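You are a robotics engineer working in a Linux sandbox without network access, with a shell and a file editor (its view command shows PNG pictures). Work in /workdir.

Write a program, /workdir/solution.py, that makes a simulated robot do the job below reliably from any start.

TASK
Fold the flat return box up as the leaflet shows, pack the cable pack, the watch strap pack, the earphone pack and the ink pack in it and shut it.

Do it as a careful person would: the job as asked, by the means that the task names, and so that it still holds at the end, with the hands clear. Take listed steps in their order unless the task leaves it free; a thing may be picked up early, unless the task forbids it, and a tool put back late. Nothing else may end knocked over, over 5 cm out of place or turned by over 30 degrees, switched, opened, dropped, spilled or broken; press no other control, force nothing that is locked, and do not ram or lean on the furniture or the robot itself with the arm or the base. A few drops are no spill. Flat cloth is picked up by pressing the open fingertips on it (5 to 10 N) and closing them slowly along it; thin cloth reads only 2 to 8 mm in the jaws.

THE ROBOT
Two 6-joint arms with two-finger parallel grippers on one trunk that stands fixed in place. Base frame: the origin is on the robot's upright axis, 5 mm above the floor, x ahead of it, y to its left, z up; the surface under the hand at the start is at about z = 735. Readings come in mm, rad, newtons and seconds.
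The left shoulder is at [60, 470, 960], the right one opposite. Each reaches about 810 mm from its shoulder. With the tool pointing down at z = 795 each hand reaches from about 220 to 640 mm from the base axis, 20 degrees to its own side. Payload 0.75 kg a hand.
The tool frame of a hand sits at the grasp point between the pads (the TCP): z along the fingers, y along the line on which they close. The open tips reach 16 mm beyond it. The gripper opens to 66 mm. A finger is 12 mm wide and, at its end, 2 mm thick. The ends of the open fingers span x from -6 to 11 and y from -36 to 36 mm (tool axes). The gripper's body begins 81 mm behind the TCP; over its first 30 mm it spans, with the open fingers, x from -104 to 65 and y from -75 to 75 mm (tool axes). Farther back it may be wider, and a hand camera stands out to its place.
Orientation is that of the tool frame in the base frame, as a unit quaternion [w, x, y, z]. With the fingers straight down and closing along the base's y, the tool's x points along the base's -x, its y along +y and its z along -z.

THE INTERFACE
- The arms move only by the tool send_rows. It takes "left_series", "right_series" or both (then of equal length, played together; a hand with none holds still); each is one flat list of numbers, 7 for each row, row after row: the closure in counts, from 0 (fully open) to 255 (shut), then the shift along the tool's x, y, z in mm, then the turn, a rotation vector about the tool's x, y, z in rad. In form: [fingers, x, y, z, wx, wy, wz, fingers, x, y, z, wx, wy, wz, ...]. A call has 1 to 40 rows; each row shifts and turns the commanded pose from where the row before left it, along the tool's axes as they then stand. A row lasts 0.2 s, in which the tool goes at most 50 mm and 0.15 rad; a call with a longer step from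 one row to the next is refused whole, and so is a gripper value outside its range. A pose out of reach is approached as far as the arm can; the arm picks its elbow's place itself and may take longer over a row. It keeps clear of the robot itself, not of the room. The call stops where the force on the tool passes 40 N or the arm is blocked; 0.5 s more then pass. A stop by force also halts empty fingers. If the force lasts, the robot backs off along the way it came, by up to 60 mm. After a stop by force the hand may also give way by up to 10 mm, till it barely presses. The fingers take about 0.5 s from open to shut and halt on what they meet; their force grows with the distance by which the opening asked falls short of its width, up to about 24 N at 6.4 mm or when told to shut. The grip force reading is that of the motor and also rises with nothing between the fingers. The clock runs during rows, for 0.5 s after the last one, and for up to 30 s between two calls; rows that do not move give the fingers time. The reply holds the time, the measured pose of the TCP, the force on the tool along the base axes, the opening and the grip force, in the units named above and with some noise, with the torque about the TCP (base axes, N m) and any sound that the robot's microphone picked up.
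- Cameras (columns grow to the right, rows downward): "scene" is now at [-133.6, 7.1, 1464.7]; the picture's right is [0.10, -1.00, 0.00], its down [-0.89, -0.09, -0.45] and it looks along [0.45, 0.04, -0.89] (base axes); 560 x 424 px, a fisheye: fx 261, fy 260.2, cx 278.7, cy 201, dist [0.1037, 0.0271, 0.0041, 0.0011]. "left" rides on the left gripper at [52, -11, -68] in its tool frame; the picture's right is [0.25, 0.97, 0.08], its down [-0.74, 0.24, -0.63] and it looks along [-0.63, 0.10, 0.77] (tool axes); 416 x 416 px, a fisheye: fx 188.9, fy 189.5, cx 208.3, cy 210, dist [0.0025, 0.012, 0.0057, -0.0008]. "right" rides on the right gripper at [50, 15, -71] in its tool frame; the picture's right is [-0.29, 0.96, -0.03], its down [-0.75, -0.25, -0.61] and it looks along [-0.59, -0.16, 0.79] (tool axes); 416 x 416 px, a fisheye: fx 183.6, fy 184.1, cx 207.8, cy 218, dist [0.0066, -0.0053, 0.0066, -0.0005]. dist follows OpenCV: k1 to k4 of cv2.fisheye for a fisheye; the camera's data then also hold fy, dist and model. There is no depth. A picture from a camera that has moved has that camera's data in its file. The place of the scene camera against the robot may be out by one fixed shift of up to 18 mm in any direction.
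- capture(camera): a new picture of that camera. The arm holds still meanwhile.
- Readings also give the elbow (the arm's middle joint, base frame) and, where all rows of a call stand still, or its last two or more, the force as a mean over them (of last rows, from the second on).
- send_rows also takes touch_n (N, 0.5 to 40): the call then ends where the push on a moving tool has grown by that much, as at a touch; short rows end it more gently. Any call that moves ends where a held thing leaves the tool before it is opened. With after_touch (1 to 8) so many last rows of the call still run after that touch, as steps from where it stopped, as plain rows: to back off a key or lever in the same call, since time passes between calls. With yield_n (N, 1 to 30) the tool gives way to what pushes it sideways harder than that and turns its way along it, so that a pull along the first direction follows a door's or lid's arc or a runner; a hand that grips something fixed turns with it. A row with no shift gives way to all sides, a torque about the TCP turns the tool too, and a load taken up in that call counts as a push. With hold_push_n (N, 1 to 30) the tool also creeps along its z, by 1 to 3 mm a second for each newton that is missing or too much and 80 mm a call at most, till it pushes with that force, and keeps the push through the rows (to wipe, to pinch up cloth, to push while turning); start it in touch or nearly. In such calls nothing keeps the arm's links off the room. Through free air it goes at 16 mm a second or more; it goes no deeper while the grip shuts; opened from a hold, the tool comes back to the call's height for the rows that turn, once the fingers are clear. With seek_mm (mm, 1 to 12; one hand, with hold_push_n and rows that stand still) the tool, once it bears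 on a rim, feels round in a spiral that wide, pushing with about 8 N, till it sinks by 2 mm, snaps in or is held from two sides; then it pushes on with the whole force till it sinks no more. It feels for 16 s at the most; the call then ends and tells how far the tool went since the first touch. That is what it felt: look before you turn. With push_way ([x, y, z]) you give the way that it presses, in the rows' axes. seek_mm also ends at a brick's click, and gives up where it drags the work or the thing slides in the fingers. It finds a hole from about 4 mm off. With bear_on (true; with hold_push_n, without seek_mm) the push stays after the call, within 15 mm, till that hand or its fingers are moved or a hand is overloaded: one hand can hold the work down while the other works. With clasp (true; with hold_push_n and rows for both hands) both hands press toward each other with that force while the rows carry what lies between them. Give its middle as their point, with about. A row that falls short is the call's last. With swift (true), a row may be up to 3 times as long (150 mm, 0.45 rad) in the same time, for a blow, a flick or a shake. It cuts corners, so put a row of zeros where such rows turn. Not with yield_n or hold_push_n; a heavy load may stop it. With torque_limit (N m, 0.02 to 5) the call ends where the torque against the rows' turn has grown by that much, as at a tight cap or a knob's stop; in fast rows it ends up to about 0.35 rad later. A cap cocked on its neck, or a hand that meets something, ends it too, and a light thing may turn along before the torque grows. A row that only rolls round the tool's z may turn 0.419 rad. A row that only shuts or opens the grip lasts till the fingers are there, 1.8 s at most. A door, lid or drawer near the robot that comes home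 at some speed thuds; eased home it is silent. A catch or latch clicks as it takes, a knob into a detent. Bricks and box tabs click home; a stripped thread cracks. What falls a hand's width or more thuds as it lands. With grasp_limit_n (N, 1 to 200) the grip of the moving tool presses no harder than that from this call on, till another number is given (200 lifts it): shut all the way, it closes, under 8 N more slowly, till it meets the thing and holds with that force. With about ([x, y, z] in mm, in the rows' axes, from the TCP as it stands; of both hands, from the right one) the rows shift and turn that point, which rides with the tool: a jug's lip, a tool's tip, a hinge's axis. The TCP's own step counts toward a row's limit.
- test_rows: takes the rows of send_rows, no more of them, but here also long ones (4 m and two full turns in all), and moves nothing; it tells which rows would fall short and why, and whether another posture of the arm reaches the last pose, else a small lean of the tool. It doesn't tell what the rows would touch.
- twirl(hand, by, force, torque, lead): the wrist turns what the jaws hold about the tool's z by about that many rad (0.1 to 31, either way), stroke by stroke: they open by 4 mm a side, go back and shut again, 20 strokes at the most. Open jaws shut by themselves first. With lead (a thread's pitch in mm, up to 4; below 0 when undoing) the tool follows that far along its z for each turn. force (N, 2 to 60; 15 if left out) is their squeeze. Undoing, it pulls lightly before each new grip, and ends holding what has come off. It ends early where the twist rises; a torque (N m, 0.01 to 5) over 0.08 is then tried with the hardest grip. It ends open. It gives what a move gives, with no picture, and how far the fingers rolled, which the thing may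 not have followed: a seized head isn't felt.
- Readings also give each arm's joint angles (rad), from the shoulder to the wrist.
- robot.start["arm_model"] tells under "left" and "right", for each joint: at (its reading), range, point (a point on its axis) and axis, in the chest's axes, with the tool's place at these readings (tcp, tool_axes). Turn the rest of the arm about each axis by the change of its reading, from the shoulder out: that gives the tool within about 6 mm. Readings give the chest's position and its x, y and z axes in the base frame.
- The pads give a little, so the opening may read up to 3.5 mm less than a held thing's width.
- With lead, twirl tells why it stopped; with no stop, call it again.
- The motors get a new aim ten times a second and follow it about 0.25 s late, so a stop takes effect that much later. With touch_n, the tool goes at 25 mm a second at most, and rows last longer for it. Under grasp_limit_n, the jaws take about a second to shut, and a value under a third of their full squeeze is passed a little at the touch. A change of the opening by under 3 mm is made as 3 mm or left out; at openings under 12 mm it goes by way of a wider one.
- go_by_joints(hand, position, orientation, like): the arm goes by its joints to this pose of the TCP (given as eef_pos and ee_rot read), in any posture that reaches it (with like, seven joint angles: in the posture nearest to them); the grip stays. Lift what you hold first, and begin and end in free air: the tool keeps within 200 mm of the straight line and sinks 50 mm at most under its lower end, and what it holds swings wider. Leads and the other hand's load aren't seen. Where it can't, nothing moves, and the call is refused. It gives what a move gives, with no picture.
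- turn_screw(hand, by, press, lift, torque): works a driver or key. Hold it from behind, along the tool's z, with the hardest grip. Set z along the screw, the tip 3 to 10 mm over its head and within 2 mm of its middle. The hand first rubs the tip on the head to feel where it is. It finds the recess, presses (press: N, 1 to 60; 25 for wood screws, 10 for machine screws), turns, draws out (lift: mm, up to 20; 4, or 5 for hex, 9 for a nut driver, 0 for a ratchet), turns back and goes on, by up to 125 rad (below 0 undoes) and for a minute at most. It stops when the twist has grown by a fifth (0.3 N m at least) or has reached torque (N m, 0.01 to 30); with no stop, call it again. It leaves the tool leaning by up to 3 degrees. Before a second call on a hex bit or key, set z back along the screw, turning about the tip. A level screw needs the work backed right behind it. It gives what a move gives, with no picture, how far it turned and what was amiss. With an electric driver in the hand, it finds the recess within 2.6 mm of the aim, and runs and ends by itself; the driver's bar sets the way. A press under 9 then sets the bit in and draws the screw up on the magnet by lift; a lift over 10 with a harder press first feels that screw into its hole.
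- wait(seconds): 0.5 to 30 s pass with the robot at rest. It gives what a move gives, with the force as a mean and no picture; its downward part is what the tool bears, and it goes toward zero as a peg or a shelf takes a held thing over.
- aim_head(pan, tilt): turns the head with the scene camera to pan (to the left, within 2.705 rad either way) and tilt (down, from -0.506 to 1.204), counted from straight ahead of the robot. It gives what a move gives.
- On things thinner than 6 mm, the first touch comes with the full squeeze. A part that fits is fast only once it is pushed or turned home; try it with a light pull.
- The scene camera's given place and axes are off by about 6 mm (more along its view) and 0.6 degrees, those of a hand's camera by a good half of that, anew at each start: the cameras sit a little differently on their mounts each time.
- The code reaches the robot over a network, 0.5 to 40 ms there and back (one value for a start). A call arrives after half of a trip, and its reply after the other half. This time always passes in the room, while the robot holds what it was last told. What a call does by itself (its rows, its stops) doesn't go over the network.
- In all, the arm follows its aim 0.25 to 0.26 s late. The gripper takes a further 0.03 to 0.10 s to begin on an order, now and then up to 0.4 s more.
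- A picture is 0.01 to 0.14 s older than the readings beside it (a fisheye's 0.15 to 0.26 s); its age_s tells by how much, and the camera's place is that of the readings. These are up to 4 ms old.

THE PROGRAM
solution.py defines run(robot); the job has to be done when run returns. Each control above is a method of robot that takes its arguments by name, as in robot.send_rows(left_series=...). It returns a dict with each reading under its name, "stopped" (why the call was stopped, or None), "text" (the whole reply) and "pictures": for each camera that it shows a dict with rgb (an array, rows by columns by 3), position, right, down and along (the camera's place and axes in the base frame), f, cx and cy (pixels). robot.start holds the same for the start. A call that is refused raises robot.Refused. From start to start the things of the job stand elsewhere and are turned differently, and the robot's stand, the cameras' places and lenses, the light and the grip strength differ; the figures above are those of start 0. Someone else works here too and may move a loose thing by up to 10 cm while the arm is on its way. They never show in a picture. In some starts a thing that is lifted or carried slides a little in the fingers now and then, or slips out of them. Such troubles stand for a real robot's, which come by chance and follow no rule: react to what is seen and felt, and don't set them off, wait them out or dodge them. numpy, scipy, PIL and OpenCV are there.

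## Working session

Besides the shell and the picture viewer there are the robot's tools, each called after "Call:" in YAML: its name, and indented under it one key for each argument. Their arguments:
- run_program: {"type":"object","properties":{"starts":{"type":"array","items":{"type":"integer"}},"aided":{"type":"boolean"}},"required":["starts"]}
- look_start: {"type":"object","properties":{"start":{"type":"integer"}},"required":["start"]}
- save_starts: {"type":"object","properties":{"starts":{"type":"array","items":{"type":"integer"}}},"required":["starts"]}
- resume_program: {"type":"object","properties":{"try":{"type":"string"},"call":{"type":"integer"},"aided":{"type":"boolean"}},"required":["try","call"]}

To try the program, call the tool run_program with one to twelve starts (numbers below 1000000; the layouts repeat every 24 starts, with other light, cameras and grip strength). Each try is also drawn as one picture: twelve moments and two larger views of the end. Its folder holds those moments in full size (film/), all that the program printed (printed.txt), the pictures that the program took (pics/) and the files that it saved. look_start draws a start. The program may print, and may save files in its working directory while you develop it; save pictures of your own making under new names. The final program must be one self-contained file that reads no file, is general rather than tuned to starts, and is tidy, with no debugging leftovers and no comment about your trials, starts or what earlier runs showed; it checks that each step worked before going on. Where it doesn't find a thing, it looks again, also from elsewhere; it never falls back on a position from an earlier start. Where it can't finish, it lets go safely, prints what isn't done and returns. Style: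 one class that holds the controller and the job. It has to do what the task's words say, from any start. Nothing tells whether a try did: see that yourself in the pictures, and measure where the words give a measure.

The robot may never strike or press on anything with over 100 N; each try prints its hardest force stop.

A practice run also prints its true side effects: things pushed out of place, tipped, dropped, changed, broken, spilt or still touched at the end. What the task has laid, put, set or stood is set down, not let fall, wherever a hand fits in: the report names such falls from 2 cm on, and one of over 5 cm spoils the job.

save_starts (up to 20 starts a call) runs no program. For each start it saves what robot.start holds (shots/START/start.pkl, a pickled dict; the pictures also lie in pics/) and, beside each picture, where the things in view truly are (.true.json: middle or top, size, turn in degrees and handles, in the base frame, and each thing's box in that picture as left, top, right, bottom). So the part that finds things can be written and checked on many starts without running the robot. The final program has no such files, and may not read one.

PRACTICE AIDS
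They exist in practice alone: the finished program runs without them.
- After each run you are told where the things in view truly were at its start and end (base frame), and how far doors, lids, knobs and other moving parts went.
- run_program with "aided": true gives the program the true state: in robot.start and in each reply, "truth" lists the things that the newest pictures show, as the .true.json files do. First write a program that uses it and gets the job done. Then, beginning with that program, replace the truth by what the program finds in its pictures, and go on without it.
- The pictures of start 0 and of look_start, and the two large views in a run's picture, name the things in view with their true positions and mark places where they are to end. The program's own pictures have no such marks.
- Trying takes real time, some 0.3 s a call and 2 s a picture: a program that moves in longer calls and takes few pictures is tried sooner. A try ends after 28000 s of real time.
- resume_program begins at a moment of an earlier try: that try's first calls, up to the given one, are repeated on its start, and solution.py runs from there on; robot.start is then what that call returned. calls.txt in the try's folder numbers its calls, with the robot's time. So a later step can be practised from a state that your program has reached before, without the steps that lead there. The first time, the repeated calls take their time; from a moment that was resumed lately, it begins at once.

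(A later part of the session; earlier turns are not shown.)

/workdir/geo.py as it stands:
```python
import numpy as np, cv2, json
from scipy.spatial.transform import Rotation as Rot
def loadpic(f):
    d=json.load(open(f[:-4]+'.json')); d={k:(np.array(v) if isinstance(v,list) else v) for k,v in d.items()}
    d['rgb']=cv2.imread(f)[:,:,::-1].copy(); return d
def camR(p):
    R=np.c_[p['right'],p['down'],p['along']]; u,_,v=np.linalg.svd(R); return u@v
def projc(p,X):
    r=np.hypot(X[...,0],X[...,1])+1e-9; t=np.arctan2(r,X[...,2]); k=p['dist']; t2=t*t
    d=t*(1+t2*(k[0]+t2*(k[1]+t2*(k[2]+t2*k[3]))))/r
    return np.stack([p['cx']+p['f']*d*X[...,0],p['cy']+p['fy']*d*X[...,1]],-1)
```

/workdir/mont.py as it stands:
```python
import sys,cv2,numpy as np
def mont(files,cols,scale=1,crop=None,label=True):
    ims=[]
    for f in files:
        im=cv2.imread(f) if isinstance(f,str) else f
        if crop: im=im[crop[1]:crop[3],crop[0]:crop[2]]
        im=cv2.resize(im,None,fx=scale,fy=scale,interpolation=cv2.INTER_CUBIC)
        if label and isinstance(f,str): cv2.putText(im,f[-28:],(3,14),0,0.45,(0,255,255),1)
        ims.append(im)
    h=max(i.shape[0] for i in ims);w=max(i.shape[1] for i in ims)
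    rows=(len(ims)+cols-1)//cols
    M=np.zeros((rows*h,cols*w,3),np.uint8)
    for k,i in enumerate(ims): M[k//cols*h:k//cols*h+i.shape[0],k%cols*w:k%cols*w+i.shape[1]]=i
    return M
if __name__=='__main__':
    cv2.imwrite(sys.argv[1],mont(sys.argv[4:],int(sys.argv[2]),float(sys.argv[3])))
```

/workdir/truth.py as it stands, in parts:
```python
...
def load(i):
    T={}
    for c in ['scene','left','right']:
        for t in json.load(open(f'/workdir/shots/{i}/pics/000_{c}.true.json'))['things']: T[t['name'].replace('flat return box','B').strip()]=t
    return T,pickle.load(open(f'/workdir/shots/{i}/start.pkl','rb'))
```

View /workdir/v/a.png

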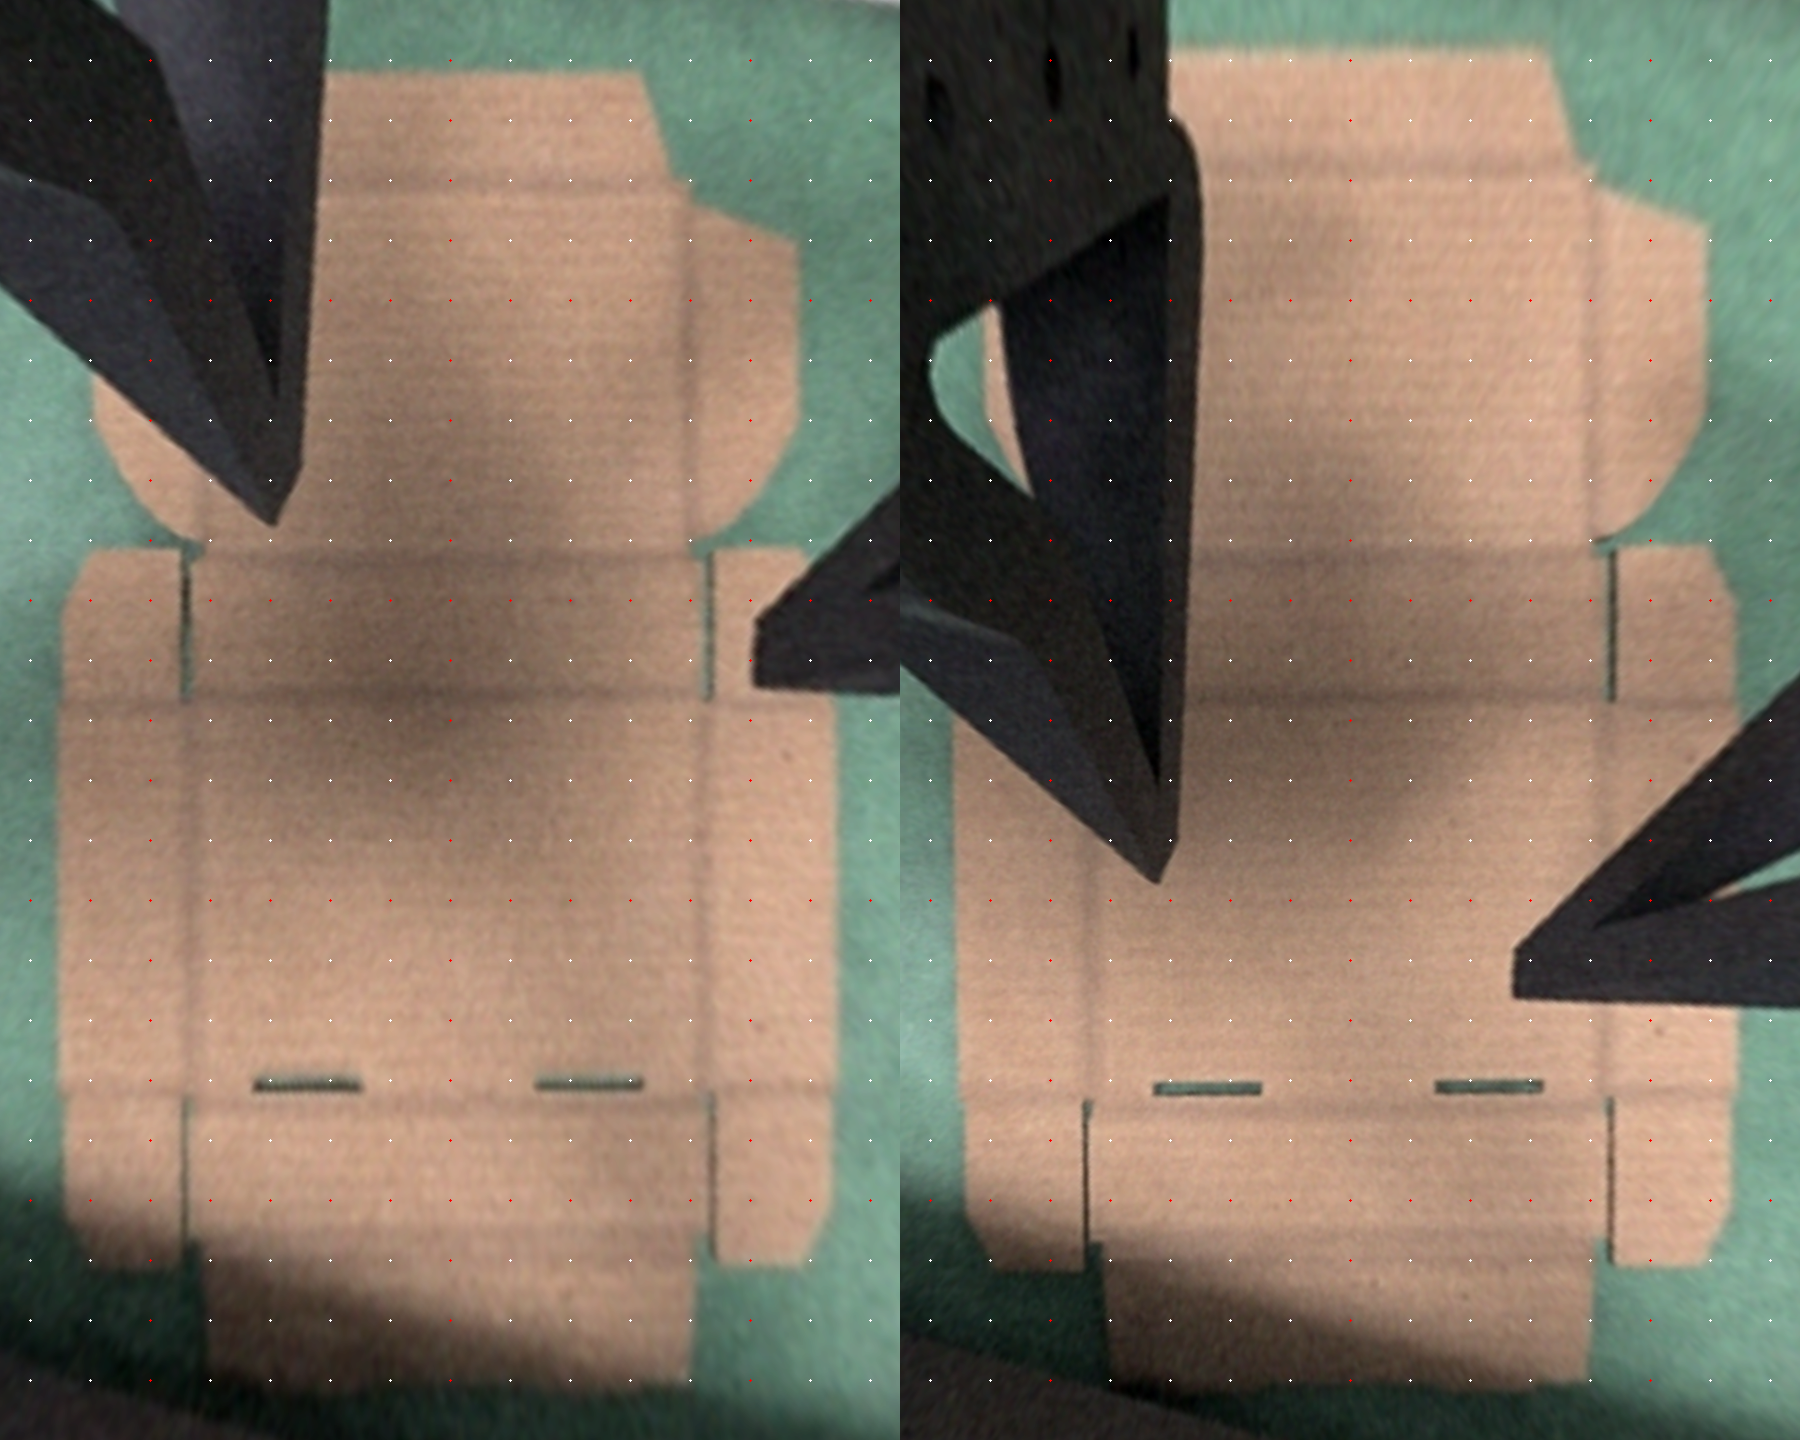

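```bash
cd /workdir; mkdir -p dev; cat > dev/kin.py <<'E'
import numpy as np
from scipy.spatial.transform import Rotation as Rot
np.set_printoptions(precision=2,suppress=True,linewidth=200)
USED=[0,1,3,4,5,6]
DOWN=np.diag([-1.,1,-1])
def V(*a): return np.array(a,float)
def unit(v): v=np.asarray(v,float); return v/np.linalg.norm(v)
def quatR(q): return Rot.from_quat([q[1],q[2],q[3],q[0]]).as_matrix()
def rotv(w):
    a=float(np.sqrt(w[0]**2+w[1]**2+w[2]**2))
    if a<1e-12: return np.eye(3)
    x,y,z=w[0]/a,w[1]/a,w[2]/a; K=np.array([[0,-z,y],[z,0,-x],[-y,x,0]])
    return np.eye(3)+np.sin(a)*K+(1-np.cos(a))*K@K
def logR(R): return Rot.from_matrix(R).as_rotvec()
def Rx(a): return rotv([np.radians(a),0,0])
def Ry(a): return rotv([0,np.radians(a),0])
def Rz(a): return rotv([0,0,np.radians(a)])
class Arm:
    def __init__(s,start,h):
        m=start['arm_model'][h]; c=np.array(start['chest position']); A=np.array(start['chest axes']).T
        s.q0=np.array(m['at'])[USED]; s.range=np.array(m['range'])[USED]
        s.pt=np.array(m['point'])[USED]@A.T+c; s.ax=np.array([unit(a) for a in np.array(m['axis'])[USED]@A.T])
        s.p0=A@m['tcp']+c; u,_,v=np.linalg.svd(A@np.array(m['tool_axes']).T); s.R0=u@v
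    def chain(s,q):
        R=np.eye(3);t=np.zeros(3);P=[];A=[]
        for i in range(6):
            P.append(R@s.pt[i]+t);A.append(R@s.ax[i])
            Ri=rotv(s.ax[i]*(q[i]-s.q0[i])); t=t+R@(s.pt[i]-Ri@s.pt[i]); R=R@Ri
        return R@s.p0+t,R@s.R0,np.array(P),np.array(A)
    def fk(s,q): return s.chain(q)[:2]
    def jac(s,q):
        p,R,P,A=s.chain(q); return p,R,np.r_[np.cross(A,p-P).T,A.T]
    def ik(s,p,R,q):
        q=np.array(q,float); W=V(1,1,1,200,200,200)
        for _ in range(60):
            pp,RR,J=s.jac(q); e=np.r_[p-pp,logR(R@RR.T)]*W
            if np.linalg.norm(e)<0.01: break
            J=J*W[:,None]; d=np.linalg.solve(J.T@J+4*np.eye(6),J.T@e); d*=min(1,0.4/np.abs(d).max())
            q=np.clip(q+d,s.range[:,0],s.range[:,1])
        return q,np.linalg.norm(e)
E
cat > dev/rb0.py <<'E'
from kin import *
import pickle
H=('left','right')
class C:
    def __init__(s,robot):
        s.r=robot; s.last=robot.start; s.arm={h:Arm(robot.start,h) for h in H}
        s.cmd={h:s.pose(h) for h in H}; s.g={'left':0,'right':0}; s.log=[('start',robot.start)]
    def pose(s,h): return np.array(s.last[h+'_eef_pos']),quatR(s.last[h+'_ee_rot'])
    def q(s,h): return np.array(s.last[h+'_joint angles'])[USED]
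    def move(s,h,p,R,g=None,step=30,wait=0,**k):
        if g is not None: s.g[h]=g
        p0,R0=s.cmd[h]; p=np.array(p,float); w=logR(R0.T@R)
        n=int(max(1,np.ceil(np.linalg.norm(p-p0)/step),np.ceil(np.linalg.norm(w)/0.12)))
        rows=[]
        for i in range(n):
            Ri=R0@rotv(w*i/n)
            rows+=[s.g[h],*(Ri.T@(p-p0)/n),*(w/n)]
        rows+=[s.g[h],0,0,0,0,0,0]*wait
        s.last=s.r.send_rows(**{h+'_series':[float(x) for x in rows]},**k); s.cmd[h]=(p,R)
        s.log.append(('move',h,p,R,s.last))
        if s.last['stopped']: print('STOP',s.last['stopped'])
    def pic(s,c):
        r=s.r.capture(camera=c); s.log.append(('pic',c,r['pictures'][c],s.last,r.get('truth'))); return r
    def save(s): pickle.dump(s.log,open('log.pkl','wb'))
E
cat > solution.py <<'E'
import sys,time; sys.path.insert(0,'/workdir/dev')
from rb0 import *
def run(robot):
    c=C(robot); rng=np.random.default_rng(0)
    B=V(*[t for t in robot.start['truth'] if t['name']=='flat return box'][0]['centre'])
    c.last=robot.aim_head(pan=0,tilt=0.95)
    c.move('left',[380,380,1000],Rz(-20)@DOWN)
    for h,N in(('right',45),('left',20)):
        k=0
        while k<N:
            sg=1 if h=='left' else -1
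            p=V(rng.uniform(290,560),rng.uniform(-300,30) if h=='right' else rng.uniform(-150,80),rng.uniform(800,920))
            az=np.degrees(np.arctan2(p[1]-sg*470,p[0]-60))
            R=Rz(az)@Ry(rng.uniform(-35,20))@Rx(rng.uniform(-30,30))@Rz(rng.uniform(-120,120))@DOWN
            q,e=c.arm[h].ik(p,R,c.q(h))
            cam=p+R@V(50,0,-70); along=R@V(-.6,0,.8)
            if e>0.1 or q[2]>2.7 or unit(B+V(60,0,0)-cam)@along<0.75 or (p-R[:,2]*150)[0]<270: continue
            k+=1;t=time.time()
            c.move(h,p,R); c.move(h,p,R,wait=1); t1=time.time(); c.pic(h)
            print(round(t1-t,1),round(time.time()-t1,1))
            for j in range(2): c.move(h,c.cmd[h][0]+rng.normal(0,8,3),R)
        c.move(h,[380,sg*380,1000],Rz(-sg*20)@DOWN)
        c.pic('scene')
    c.save()
E
```

```text
(no output)
```

Call:
run_program:
  starts: [4,9]
  aided: true

```text
start 4: the program ran to its end; ended at 352 s after 331 calls; force stops 0; side effects: none; picture: runs/004_start4/film.png
truly, at the start (base frame, mm): flat return box middle [315.0, -120.0, 736.0], turned -89.0 degrees; cable pack middle [302.0, 94.0, 747.0], turned -144.0 degrees; flat return box inside top [317.0, -120.0, 737.0], turned -89.0 degrees; watch strap pack middle [304.0, 173.0, 747.0], turned -143.0 degrees; earphone pack middle [401.0, 96.0, 748.0], turned 105.0 degrees; ink pack middle [413.0, 186.0, 748.0], turned 105.0 degrees; flat return box back wall middle [407.0, -119.0, 736.0], turned to -0.0 degrees (shut 90.0, open 0.0); flat return box right side middle [317.0, -229.0, 736.0], turned to 0.0 degrees (shut 90.0, open 0.0); flat return box front wall middle [223.0, -121.0, 736.0], turned to -0.0 degrees (shut 90.0, open 0.0); flat return box left side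 middle [314.0, -11.0, 736.0], turned to 0.0 degrees (shut 90.0, open 0.0); flat return box wall top middle [198.0, -122.0, 736.0], turned to -0.0 degrees (shut 90.0, open 0.0); flat return box right back ear middle [408.0, -227.0, 736.0], turned to 0.0 degrees (shut 90.0, open 0.0); flat return box right front ear middle [223.0, -230.0, 736.0], turned to -0.0 degrees (shut 90.0, open 0.0); flat return box left back ear middle [405.0, -10.0, 736.0], turned to 0.0 degrees (shut 90.0, open 0.0); flat return box inner wall middle [172.0, -122.0, 736.0], turned to 0.0 degrees (shut 90.0, open 0.0); flat return box left front ear middle [219.0, -12.0, 736.0], turned to -0.0 degrees (shut 90.0, open 0.0)
truly, at the end (base frame, mm): flat return box middle [315.0, -120.0, 736.0], turned -89.0 degrees; cable pack middle [302.0, 94.0, 747.0], turned -144.0 degrees; flat return box inside top [317.0, -120.0, 737.0], turned -89.0 degrees; watch strap pack middle [304.0, 173.0, 747.0], turned -143.0 degrees; earphone pack middle [401.0, 96.0, 748.0], turned 105.0 degrees; ink pack middle [413.0, 186.0, 748.0], turned 105.0 degrees; red t-shirt middle [546.0, 411.0, 771.0], its own corners (two of the hem, then the upper outer ends) [[479.0, 413.0, 740.0], [540.0, 411.0, 740.0], [586.0, 323.0, 740.0], [486.0, 469.0, 739.0]], the middle of its top edge [650.0, 394.0, 740.0], 19% lying open; flat return box right back ear middle [408.0, -227.0, 736.0], turned to 0.0 degrees (shut 90.0, open 0.0); flat return box right side middle [317.0, -229.0, 736.0], turned to 0.0 degrees (shut 90.0, open 0.0); returns basket middle [556.0, 403.0, 766.0], turned -86.0 degrees; flat return box right lid wing middle [498.0, -216.0, 736.0], turned to 0.0 degrees (shut 90.0, open 0.0); flat return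 box right front ear middle [223.0, -230.0, 736.0], turned to -0.0 degrees (shut 90.0, open 0.0); goods tray middle [359.0, 134.0, 740.0], turned 91.0 degrees; flat return box back wall middle [407.0, -119.0, 736.0], turned to -0.0 degrees (shut 90.0, open 0.0); flat return box lid middle [493.0, -117.0, 736.0], turned to 0.0 degrees (shut 90.0, open 0.0); flat return box front wall middle [223.0, -121.0, 736.0], turned to -0.0 degrees (shut 90.0, open 0.0)
truly, parts that move: flat return box back wall turns from 90 (shut) to 0 (open) degrees: -0 at the start, -0 to -0 on the way, -0 at the end; flat return box right side turns from 90 (shut) to 0 (open) degrees: 0 at the start, 0 to 0 on the way, 0 at the end; flat return box front wall turns from 90 (shut) to 0 (open) degrees: -0 at the start, -0 to -0 on the way, -0 at the end; flat return box left side turns from 90 (shut) to 0 (open) degrees: 0 at the start, 0 to 0 on the way, 0 at the end; flat return box wall top turns from 90 (shut) to 0 (open) degrees: -0 at the start, -0 to -0 on the way, -0 at the end; flat return box right back ear turns from 90 (shut) to 0 (open) degrees: 0 at the start, 0 to 0 on the way, 0 at the end; flat return box right front ear turns from 90 (shut) to 0 (open) degrees: -0 at the start, -0 to -0 on the way, -0 at the end; flat return box left back ear turns from 90 (shut) to 0 (open) degrees: 0 at the start, 0 to 0 on the way, 0 at the end
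2.8 0.5
1.9 0.6
1.4 0.4
2.0 0.4
3.9 0.4
2.0 0.8
4.0 0.5
1.5 0.5
1.5 0.5
2.5 0.4
2.5 0.4
1.7 0.4
3.3 0.4
1.4 0.4
2.6 0.5
2.5 0.5
2.2 0.4
2.9 0.7
2.1 0.4
1.9 0.4
1.7 0.4
1.6 0.4
1.4 0.4
2.9 0.6
2.4 0.4
2.4 0.6
2.4 0.4
1.8 0.5
4.4 0.4
1.9 0.4
4.3 0.5
1.9 0.4
3.2 0.4
1.8 0.4
1.8 0.8
1.3 0.4
1.7 0.5
3.3 0.4
2.3 0.5
2.2 0.8
2.6 0.4
1.8 0.4
2.3 0.5
2.7 0.4
4.0 0.4
2.9 0.5
3.2 0.9
4.5 0.5
1.8 0.5
4.2 0.8
2.8 0.5
2.7 0.5
2.1 0.4
2.8 0.5
2.3 0.5
2.5 0.5
1.6 0.5
2.8 0.5
3.7 0.4
2.2 0.5
2.5 0.4
3.3 0.4
2.4 0.5
4.0 0.5
1.9 0.9

start 9: the program ran to its end; ended at 340 s after 331 calls; force stops 0; side effects: none; picture: runs/004_start9/film.png
truly, at the start (base frame, mm): flat return box middle [369.0, -105.0, 738.0], turned -104.0 degrees; cable pack middle [306.0, 94.0, 749.0], turned -79.0 degrees; flat return box inside top [371.0, -106.0, 739.0], turned -104.0 degrees; watch strap pack middle [308.0, 174.0, 749.0], turned 147.0 degrees; earphone pack middle [417.0, 98.0, 750.0], turned -119.0 degrees; ink pack middle [388.0, 170.0, 750.0], turned 52.0 degrees; flat return box back wall middle [458.0, -127.0, 738.0], turned to -0.0 degrees (shut 90.0, open 0.0); flat return box right side middle [343.0, -211.0, 738.0], turned to 0.0 degrees (shut 90.0, open 0.0); flat return box left side middle [396.0, 1.0, 738.0], turned to 0.0 degrees (shut 90.0, open 0.0); flat return box right back ear middle [432.0, -233.0, 738.0], turned to 0.0 degrees (shut 90.0, open 0.0); flat return box left back ear middle [484.0, -22.0, 738.0], turned to 0.0 degrees (shut 90.0, open 0.0); flat return box front wall middle [280.0, -83.0, 738.0], turned to -0.0 degrees (shut 90.0, open 0.0); flat return box lid middle [542.0, -148.0, 738.0], turned to 0.0 degrees (shut 90.0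, open 0.0); flat return box wall top middle [255.0, -77.0, 738.0], turned to -0.0 degrees (shut 90.0, open 0.0); flat return box right front ear middle [252.0, -189.0, 738.0], turned to -0.0 degrees (shut 90.0, open 0.0); flat return box left front ear middle [304.0, 23.0, 738.0], turned to -0.0 degrees (shut 90.0, open 0.0)
truly, at the end (base frame, mm): flat return box middle [369.0, -105.0, 738.0], turned -104.0 degrees; cable pack middle [306.0, 94.0, 749.0], turned -79.0 degrees; flat return box inside top [371.0, -105.0, 739.0], turned -104.0 degrees; watch strap pack middle [308.0, 174.0, 749.0], turned 147.0 degrees; earphone pack middle [417.0, 98.0, 750.0], turned -119.0 degrees; ink pack middle [388.0, 170.0, 750.0], turned 52.0 degrees; flat return box right back ear middle [432.0, -232.0, 738.0], turned to 0.0 degrees (shut 90.0, open 0.0); red t-shirt middle [595.0, 387.0, 773.0], its own corners (two of the hem, then the upper outer ends) [[528.0, 391.0, 742.0], [589.0, 386.0, 742.0], [632.0, 298.0, 743.0], [537.0, 447.0, 741.0]], the middle of its top edge [698.0, 366.0, 742.0], 19% lying open; flat return box right side middle [343.0, -211.0, 738.0], turned to 0.0 degrees (shut 90.0, open 0.0); flat return box right lid wing middle [521.0, -244.0, 738.0], turned to 0.0 degrees (shut 90.0, open 0.0); returns basket middle [604.0, 379.0, 768.0], turned -88.0 degrees; goods tray middle [352.0, 139.0, 742.0], turned 89.0 degrees; flat return box right front ear middle [252.0, -188.0, 738.0], turned to 0.0 degrees (shut 90.0, open 0.0); flat return box back wall middle [458.0, -127.0, 738.0], turned to -0.0 degrees (shut 90.0, open 0.0); flat return box lid middle [542.0, -148.0, 738.0], turned to 0.0 degrees (shut 90.0, open 0.0); flat return box front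 wall middle [280.0, -82.0, 738.0], turned to 0.0 degrees (shut 90.0, open 0.0)
truly, parts that move: flat return box back wall turns from 90 (shut) to 0 (open) degrees: -0 at the start, -0 to -0 on the way, -0 at the end; flat return box right side turns from 90 (shut) to 0 (open) degrees: 0 at the start, 0 to 0 on the way, 0 at the end; flat return box left side turns from 90 (shut) to 0 (open) degrees: 0 at the start, 0 to 0 on the way, 0 at the end; flat return box right back ear turns from 90 (shut) to 0 (open) degrees: 0 at the start, 0 to 0 on the way, 0 at the end; flat return box left back ear turns from 90 (shut) to 0 (open) degrees: 0 at the start, 0 to 0 on the way, 0 at the end; flat return box front wall turns from 90 (shut) to 0 (open) degrees: -0 at the start, -0 to -0 on the way, 0 at the end; flat return box lid turns from 90 (shut) to 0 (open) degrees: 0 at the start, 0 to 0 on the way, 0 at the end; flat return box wall top turns from 90 (shut) to 0 (open) degrees: -0 at the start, -0 to -0 on the way, -0 at the end
2.9 0.5
1.9 0.6
1.5 0.4
2.0 0.4
4.0 0.4
2.0 0.8
4.1 0.5
1.6 0.8
1.5 0.4
3.2 0.5
1.8 0.5
2.6 0.4
1.9 0.4
2.2 0.5
4.1 0.5
1.5 0.5
2.6 0.6
1.4 0.4
1.7 0.4
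1.9 0.4
1.9 0.7
1.7 0.4
1.6 0.5
1.4 0.5
2.1 0.4
1.5 0.6
2.3 0.5
2.7 0.5
2.5 0.4
2.8 0.4
1.9 0.5
4.6 0.4
1.9 0.4
4.5 0.4
2.8 0.4
2.2 0.4
2.0 0.5
1.8 0.7
1.3 0.4
1.8 0.4
3.3 0.5
2.1 0.4
4.3 0.4
1.7 0.4
1.6 0.5
2.8 0.6
2.6 0.5
2.2 0.5
1.7 0.5
1.8 0.6
3.1 0.5
2.1 0.5
3.1 0.6
2.1 0.5
2.2 0.5
2.8 0.6
1.8 0.6
3.0 0.6
2.4 0.5
2.2 0.5
1.6 0.4
2.7 0.5
3.8 0.4
2.2 0.4
2.5 0.6
```

```bash
cd /workdir; cp geo.py mont.py dev/; python3 -c "import matplotlib" ; cat > dev/plot.py <<'E'
import numpy as np,cv2
COL=[(255,0,0),(0,0,255),(0,150,0),(0,140,255),(200,0,200),(150,150,0),(0,0,0)]
def plot(series,title='',w=400,h=280,line=False):
    im=np.full((h,w,3),255,np.uint8)
    X=np.concatenate([s[0] for s in series]);Y=np.concatenate([s[1] for s in series])
    x0,x1,y0,y1=X.min(),X.max()+1e-9,Y.min(),Y.max()+1e-9
    f=lambda x,y:(int(45+(x-x0)/(x1-x0)*(w-55)),int(h-20-(y-y0)/(y1-y0)*(h-40)))
    for t in np.linspace(0,1,5):
        x=x0+t*(x1-x0);y=y0+t*(y1-y0)
        cv2.line(im,f(x,y0),f(x,y1),(225,)*3);cv2.line(im,f(x0,y),f(x1,y),(225,)*3)
        cv2.putText(im,'%.3g'%x,(f(x,y0)[0]-20,h-5),0,.35,0);cv2.putText(im,'%.3g'%y,(0,f(x0,y)[1]),0,.35,0)
    for s,c in zip(series,COL*5):
        P=[f(x,y) for x,y in zip(s[0],s[1])]
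        for p in P: cv2.circle(im,p,2,c,-1)
        if line: cv2.polylines(im,[np.array(P)],False,c)
    cv2.putText(im,title,(60,13),0,.45,0); return im
E
cat > t2.py <<'E'
import sys; sys.path.insert(0,'dev')
from kin import *; from plot import *; from mont import mont; import pickle
S=[]
for run in('004_start4','004_start9'):
  L=pickle.load(open(f'runs/{run}/log.pkl','rb')); st=L[0][1]
  for h in('right','left'):
    a=Arm(st,h); D=[]; qp=a.q0; qm=a.q0;E=[]
    for e in L[1:]:
        if e[0]=='move' and e[1]==h:
            q=np.array(e[4][h+'_joint angles'])[USED]; qc,_=a.ik(e[2],e[3],q); p,R=a.fk(q)
            E.append(np.r_[p-e[4][h+'_eef_pos'],np.degrees(logR(R@quatR(e[4][h+'_ee_rot']).T))])
            D.append(np.r_[q-qm,q-qc]); qp=qc; qm=q
    S.append(np.array(D)); print(np.mean(E,0),np.std(E,0))
cv2.imwrite('v/a.png',mont([plot([(np.arcsinh(D[:,j]*100),D[:,6+j]*1000) for D in S],f'j{j}',500,350) for j in range(6)],3))
E
python3 t2.py
```

```text
[ 0.03  0.03  0.24  0.   -0.01 -0.  ] [0.29 0.26 0.32 0.06 0.07 0.07]
[-0.08 -0.02  0.19  0.   -0.   -0.  ] [0.34 0.26 0.4  0.07 0.06 0.06]
[-0.21 -0.08 -0.16  0.   -0.    0.  ] [0.29 0.28 0.31 0.06 0.07 0.07]
[-0.17 -0.14 -0.18 -0.   -0.    0.01] [0.29 0.28 0.43 0.07 0.07 0.07]Traceback (most recent call last):
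  File "<string>", line 1, in <module>
    import matplotlib
ModuleNotFoundError: No module named 'matplotlib'
```

View /workdir/v/a.png

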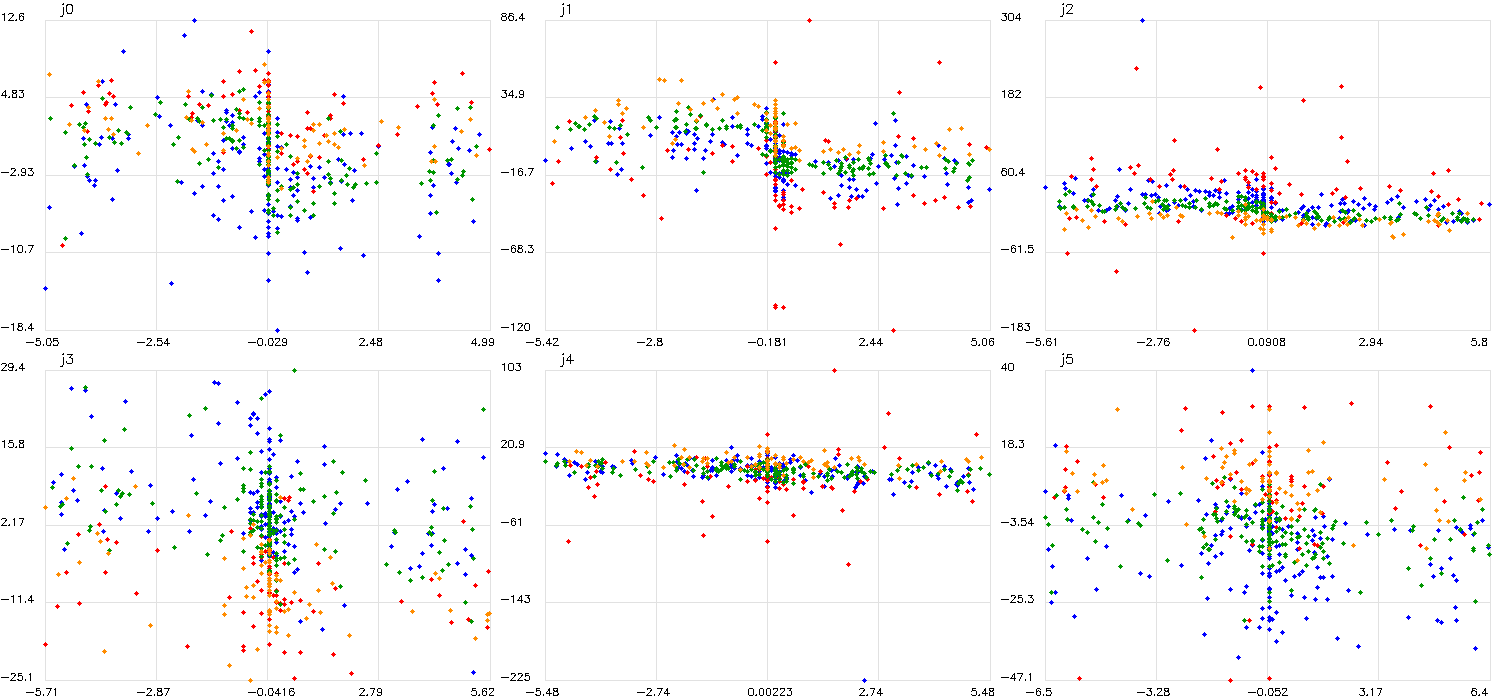

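```bash
cd /workdir; cat > t2.py <<'E'
import sys; sys.path.insert(0,'dev')
from kin import *; from plot import *; from mont import mont; import pickle
from scipy.optimize import least_squares
S=[]
for run in('004_start4','004_start9'):
  L=pickle.load(open(f'runs/{run}/log.pkl','rb')); st=L[0][1]
  for h in('right','left'):
    a=Arm(st,h); M=[e for e in L[1:] if e[0]=='move' and e[1]==h]
    p0=V(*st[h+'_eef_pos']); R0=quatR(st[h+'_ee_rot']); x=np.r_[0,0,0,logR(DOWN@R0.T)]; print('init',x[3:]*57.3)
    for it in range(2):
        D=[];qm=a.q0;G=[];F=[]
        for e in M:
            q=np.array(e[4][h+'_joint angles'])[USED]; q,_=a.ik(V(*e[4][h+'_eef_pos']),quatR(e[4][h+'_ee_rot']),q)
            pc=p0+x[:3]+rotv(x[3:])@(e[2]-p0); qc,_=a.ik(pc,rotv(x[3:])@e[3],q)
            J=a.jac(qc)[2]; A=np.eye(6); A[:3,3:]=np.cross(np.eye(3),pc-p0).T; G.append(np.linalg.solve(J,A))
            tau=J.T@np.r_[V(*e[4][h+'_contact_force'])/1000,e[4][h+'_wrist_torque']]
            D.append(np.r_[q-qm,q-qc,tau,q]); qm=q
        D=np.array(D);G=np.array(G); m=np.abs(D[:,:6])>0.005
        f=lambda z:((D[:,6:12]-G@z[:6]+np.sign(D[:,:6])*z[6:12]-z[12:18]*V(0,1,1,0,1,0))*m).ravel()*1000
        s=least_squares(lambda z:np.r_[f(z),z[:3]*.3],np.zeros(18),loss='soft_l1'); x=x+s.x[:6]
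    print(h,x[:3],x[3:]*57.3,'band',s.x[6:12]*1000,'off',s.x[12:]*1000,np.median(np.abs(s.fun[s.fun!=0])))
    k=(np.arange(len(D))-(h=='left'))%4!=0
    S.append(D[k])
cv2.imwrite('v/a.png',mont([plot([(np.arcsinh(D[:,j]*100),np.clip(D[:,6+j]*1000,-40,40)) for D in S],f'j{j}',500,300) for j in range(6)]+[plot([(D[:,12+j],np.clip(D[:,6+j]*1000,-40,40)) for D in S],f'j{j} vs tau',500,300) for j in range(6)],3))
E
python3 t2.py
```

```text
init [ 0.8  -0.57 -0.23]
right [-0.48 -1.59 14.81] [ 1.54 -1.34  0.29] band [ 1.83 11.95  9.66  5.66  4.55  4.78] off [-1062.34    26.56    20.39     0.      -6.46     0.  ] 5.076298720161742
init [-0.57 -0.8   0.11]
left [-5.3   3.4  17.43] [-1.39 -1.12  0.29] band [ 1.62 13.64  6.63  2.96  3.73  2.23] off [  0.    28.44  36.39  -0.   -18.46   0.  ] 7.006192610388036
init [ 0.69 -0.92 -0.34]
right [ 0.03 -0.06 11.25] [ 0.95 -0.91  0.13] band [ 2.6  13.44  9.59  4.16  2.98  3.21] off [1492.56   24.21    3.75    0.     -3.67    0.  ] 2.6516312749827007
init [-0.34 -0.8   0.34]
left [ 0.1  -1.49  1.46] [ 0.1  -0.43  0.18] band [ 0.7  15.12  6.58  2.1   2.98  2.27] off [53.33  9.12  3.45  0.    2.73  0.  ] 2.70977160741411
```

View /workdir/v/a.png

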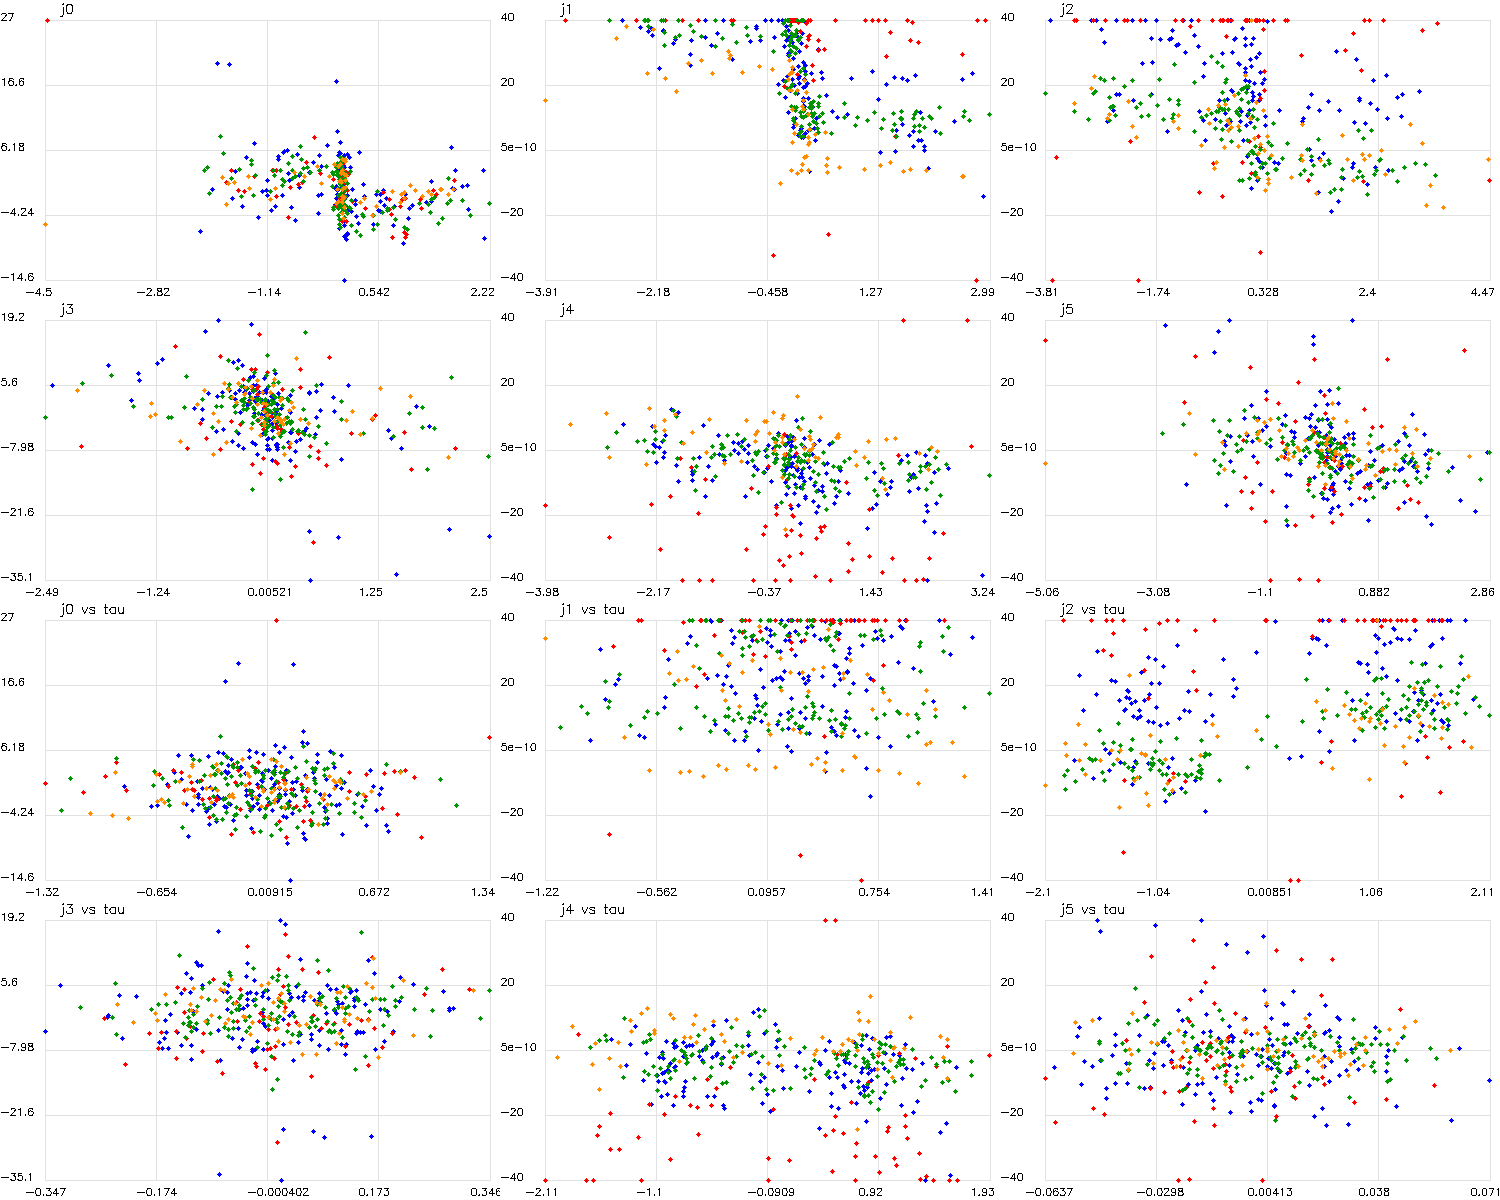

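```bash
cd /workdir; cat > t2.py <<'E'
import sys; sys.path.insert(0,'dev')
from kin import *; from plot import *; from mont import mont; import pickle
I=[]
for run in('004_start4','004_start9'):
  L=pickle.load(open(f'runs/{run}/log.pkl','rb')); st=L[0][1]
  for h in('right',):
    a=Arm(st,h); M=[e for e in L[1:] if e[0]=='move' and e[1]==h]
    E=np.array([np.r_[V(*e[4][h+'_eef_pos'])-e[2],57.3*logR(quatR(e[4][h+'_ee_rot'])@e[3].T)] for e in M])
    D=[]
    for e in M:
        q=np.array(e[4][h+'_joint angles'])[USED]; qc,_=a.ik(e[2],e[3],q); D.append((q-qc)*1000)
    D=np.array(D)
    n=np.arange(len(E))
    I+=[plot([(n,np.clip(E[:,j],-25,25)) for j in range(3)],'pos',900,330,1),plot([(n,np.clip(E[:,j],-2,2)) for j in range(3,6)],'rot',900,330,1)]
    X=set()
    for e in M:
        for l in e[4]['text'].split('\n'): X.add(l.split(':')[0])
print([x for x in X if x not in st])
for i in range(24): print(E[i],D[i].round(0),M[i][4]['time_s'],M[i][4]['right_contact_force'])
cv2.imwrite('v/a.png',mont(I,2))
E
python3 t2.py
```

```text
['left_mean force', 'right_mean force', "right joints allow a turn about the tool's z of"]
[ 2.78  4.31  7.5   0.73 -0.61  0.18] [  1. -12.  -9.  -4.   6.   5.] 6.6 [1.0, 0.7, 1.3]
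[ 2.68  4.41  7.3   0.74 -0.45  0.22] [  1. -10.  -9.   0.   5.   3.] 7.5 [0.2, 0.1, 1.5]
[-2.85  1.26  2.15  0.19  0.03  0.12] [ 5. -8.  8.  8.  3. -5.] 8.2 [-1.8, -1.3, 2.3]
[ 0.42  1.12 -3.51  0.06  0.42 -0.04] [-0. 13. -7. 11.  3. -9.] 9.0 [2.3, 1.9, -1.9]
[-0.76  0.69  3.01  0.77  0.04  0.05] [ -1. -13.   9.   9.  -8.  -5.] 11.2 [-3.3, -3.3, 0.9]
[-0.26  0.49  3.41  0.52 -0.02 -0.09] [-1. -9.  4.  7. -1. -2.] 12.1 [-4.2, -3.8, -0.8]
[-1.67  1.37  2.45  0.52 -0.02 -0.09] [ 2. -9.  7.  7. -4.  3.] 12.8 [-3.4, -5.3, 0.6]
[ 1.29 -1.1  -9.51 -0.59  0.77 -0.2 ] [ -4.  25. -13.   2.   3.  -2.] 13.6 [6.0, 5.8, -1.0]
[-0.63  2.29 -6.49 -0.23  0.77 -0.26] [  4.  22. -12.   8.   1.   0.] 14.9 [3.3, 3.1, -1.6]
[-1.13  1.79 -6.89 -0.16  0.69 -0.16] [ 4. 20. -7.  8. -3.  0.] 15.8 [2.5, 2.9, -1.4]
[-1.8   0.63  1.14  0.39 -0.02  0.1 ] [ 2. -8. 11.  3. -7. -2.] 16.6 [-2.8, -2.9, 0.3]
[ 1.23  0.61 -5.93 -0.19  0.53 -0.08] [-2. 20. -9.  5. -3. -5.] 17.5 [3.6, 2.9, -2.2]
[-1.51 -0.51  0.17  0.02  0.05  0.08] [  0.  -9.  19.   1. -10.  -1.] 19.5 [-5.2, -3.1, 0.3]
[-0.81  0.29  0.97  0.18  0.06  0.18] [ 0. -6.  7.  3. -3. -1.] 20.4 [-7.1, -4.1, -1.1]
[ -1.09   1.41 -10.71  -0.41   0.98   0.11] [  2.  24. -11.   3.   5.   0.] 21.1 [7.3, 4.7, -0.4]
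[-0.74  0.06 -0.36  0.16  0.23  0.1 ] [-1. -4.  6.  3. -1. -4.] 21.9 [-6.2, -4.0, -0.4]
[ 2.56 -0.56 -5.02 -0.67  0.08  0.27] [ -3.  16. -10. -11.   4.   1.] 27.2 [2.3, 3.3, -2.1]
[ 2.46 -0.56 -4.92 -0.63  0.21  0.21] [-3. 16. -8. -9.  4.  1.] 28.1 [2.7, 3.0, -2.1]
[ 2.47 -2.88 -7.78 -0.78  0.28 -0.16] [-6. 16.  1. -3. -3. -4.] 28.9 [1.2, 2.2, -2.9]
[ 0.03 -4.65 -9.29 -1.11  0.41 -0.08] [-4. 12. 11. -2. -2. -3.] 29.6 [0.2, -0.3, -1.6]
[-3.16  0.1   1.67  0.57 -0.03 -0.35] [  3. -12.  13.   6.  -8.   8.] 31.9 [-2.7, -3.6, -1.0]
[-2.66 -0.8   2.17  0.23  0.03 -0.4 ] [  3. -10.   9.   3.   1.   8.] 32.9 [-3.1, -3.9, -0.6]
[ 0.22  3.16  6.55  0.51 -0.24 -0.12] [  3.  -7. -10.   3.   8.   2.] 33.6 [0.1, 1.1, 2.0]
[ 0.75  3.21  7.09  0.6  -0.37 -0.1 ] [  3.  -9. -11.   3.   8.   3.] 34.4 [0.9, 0.8, 2.3]
```

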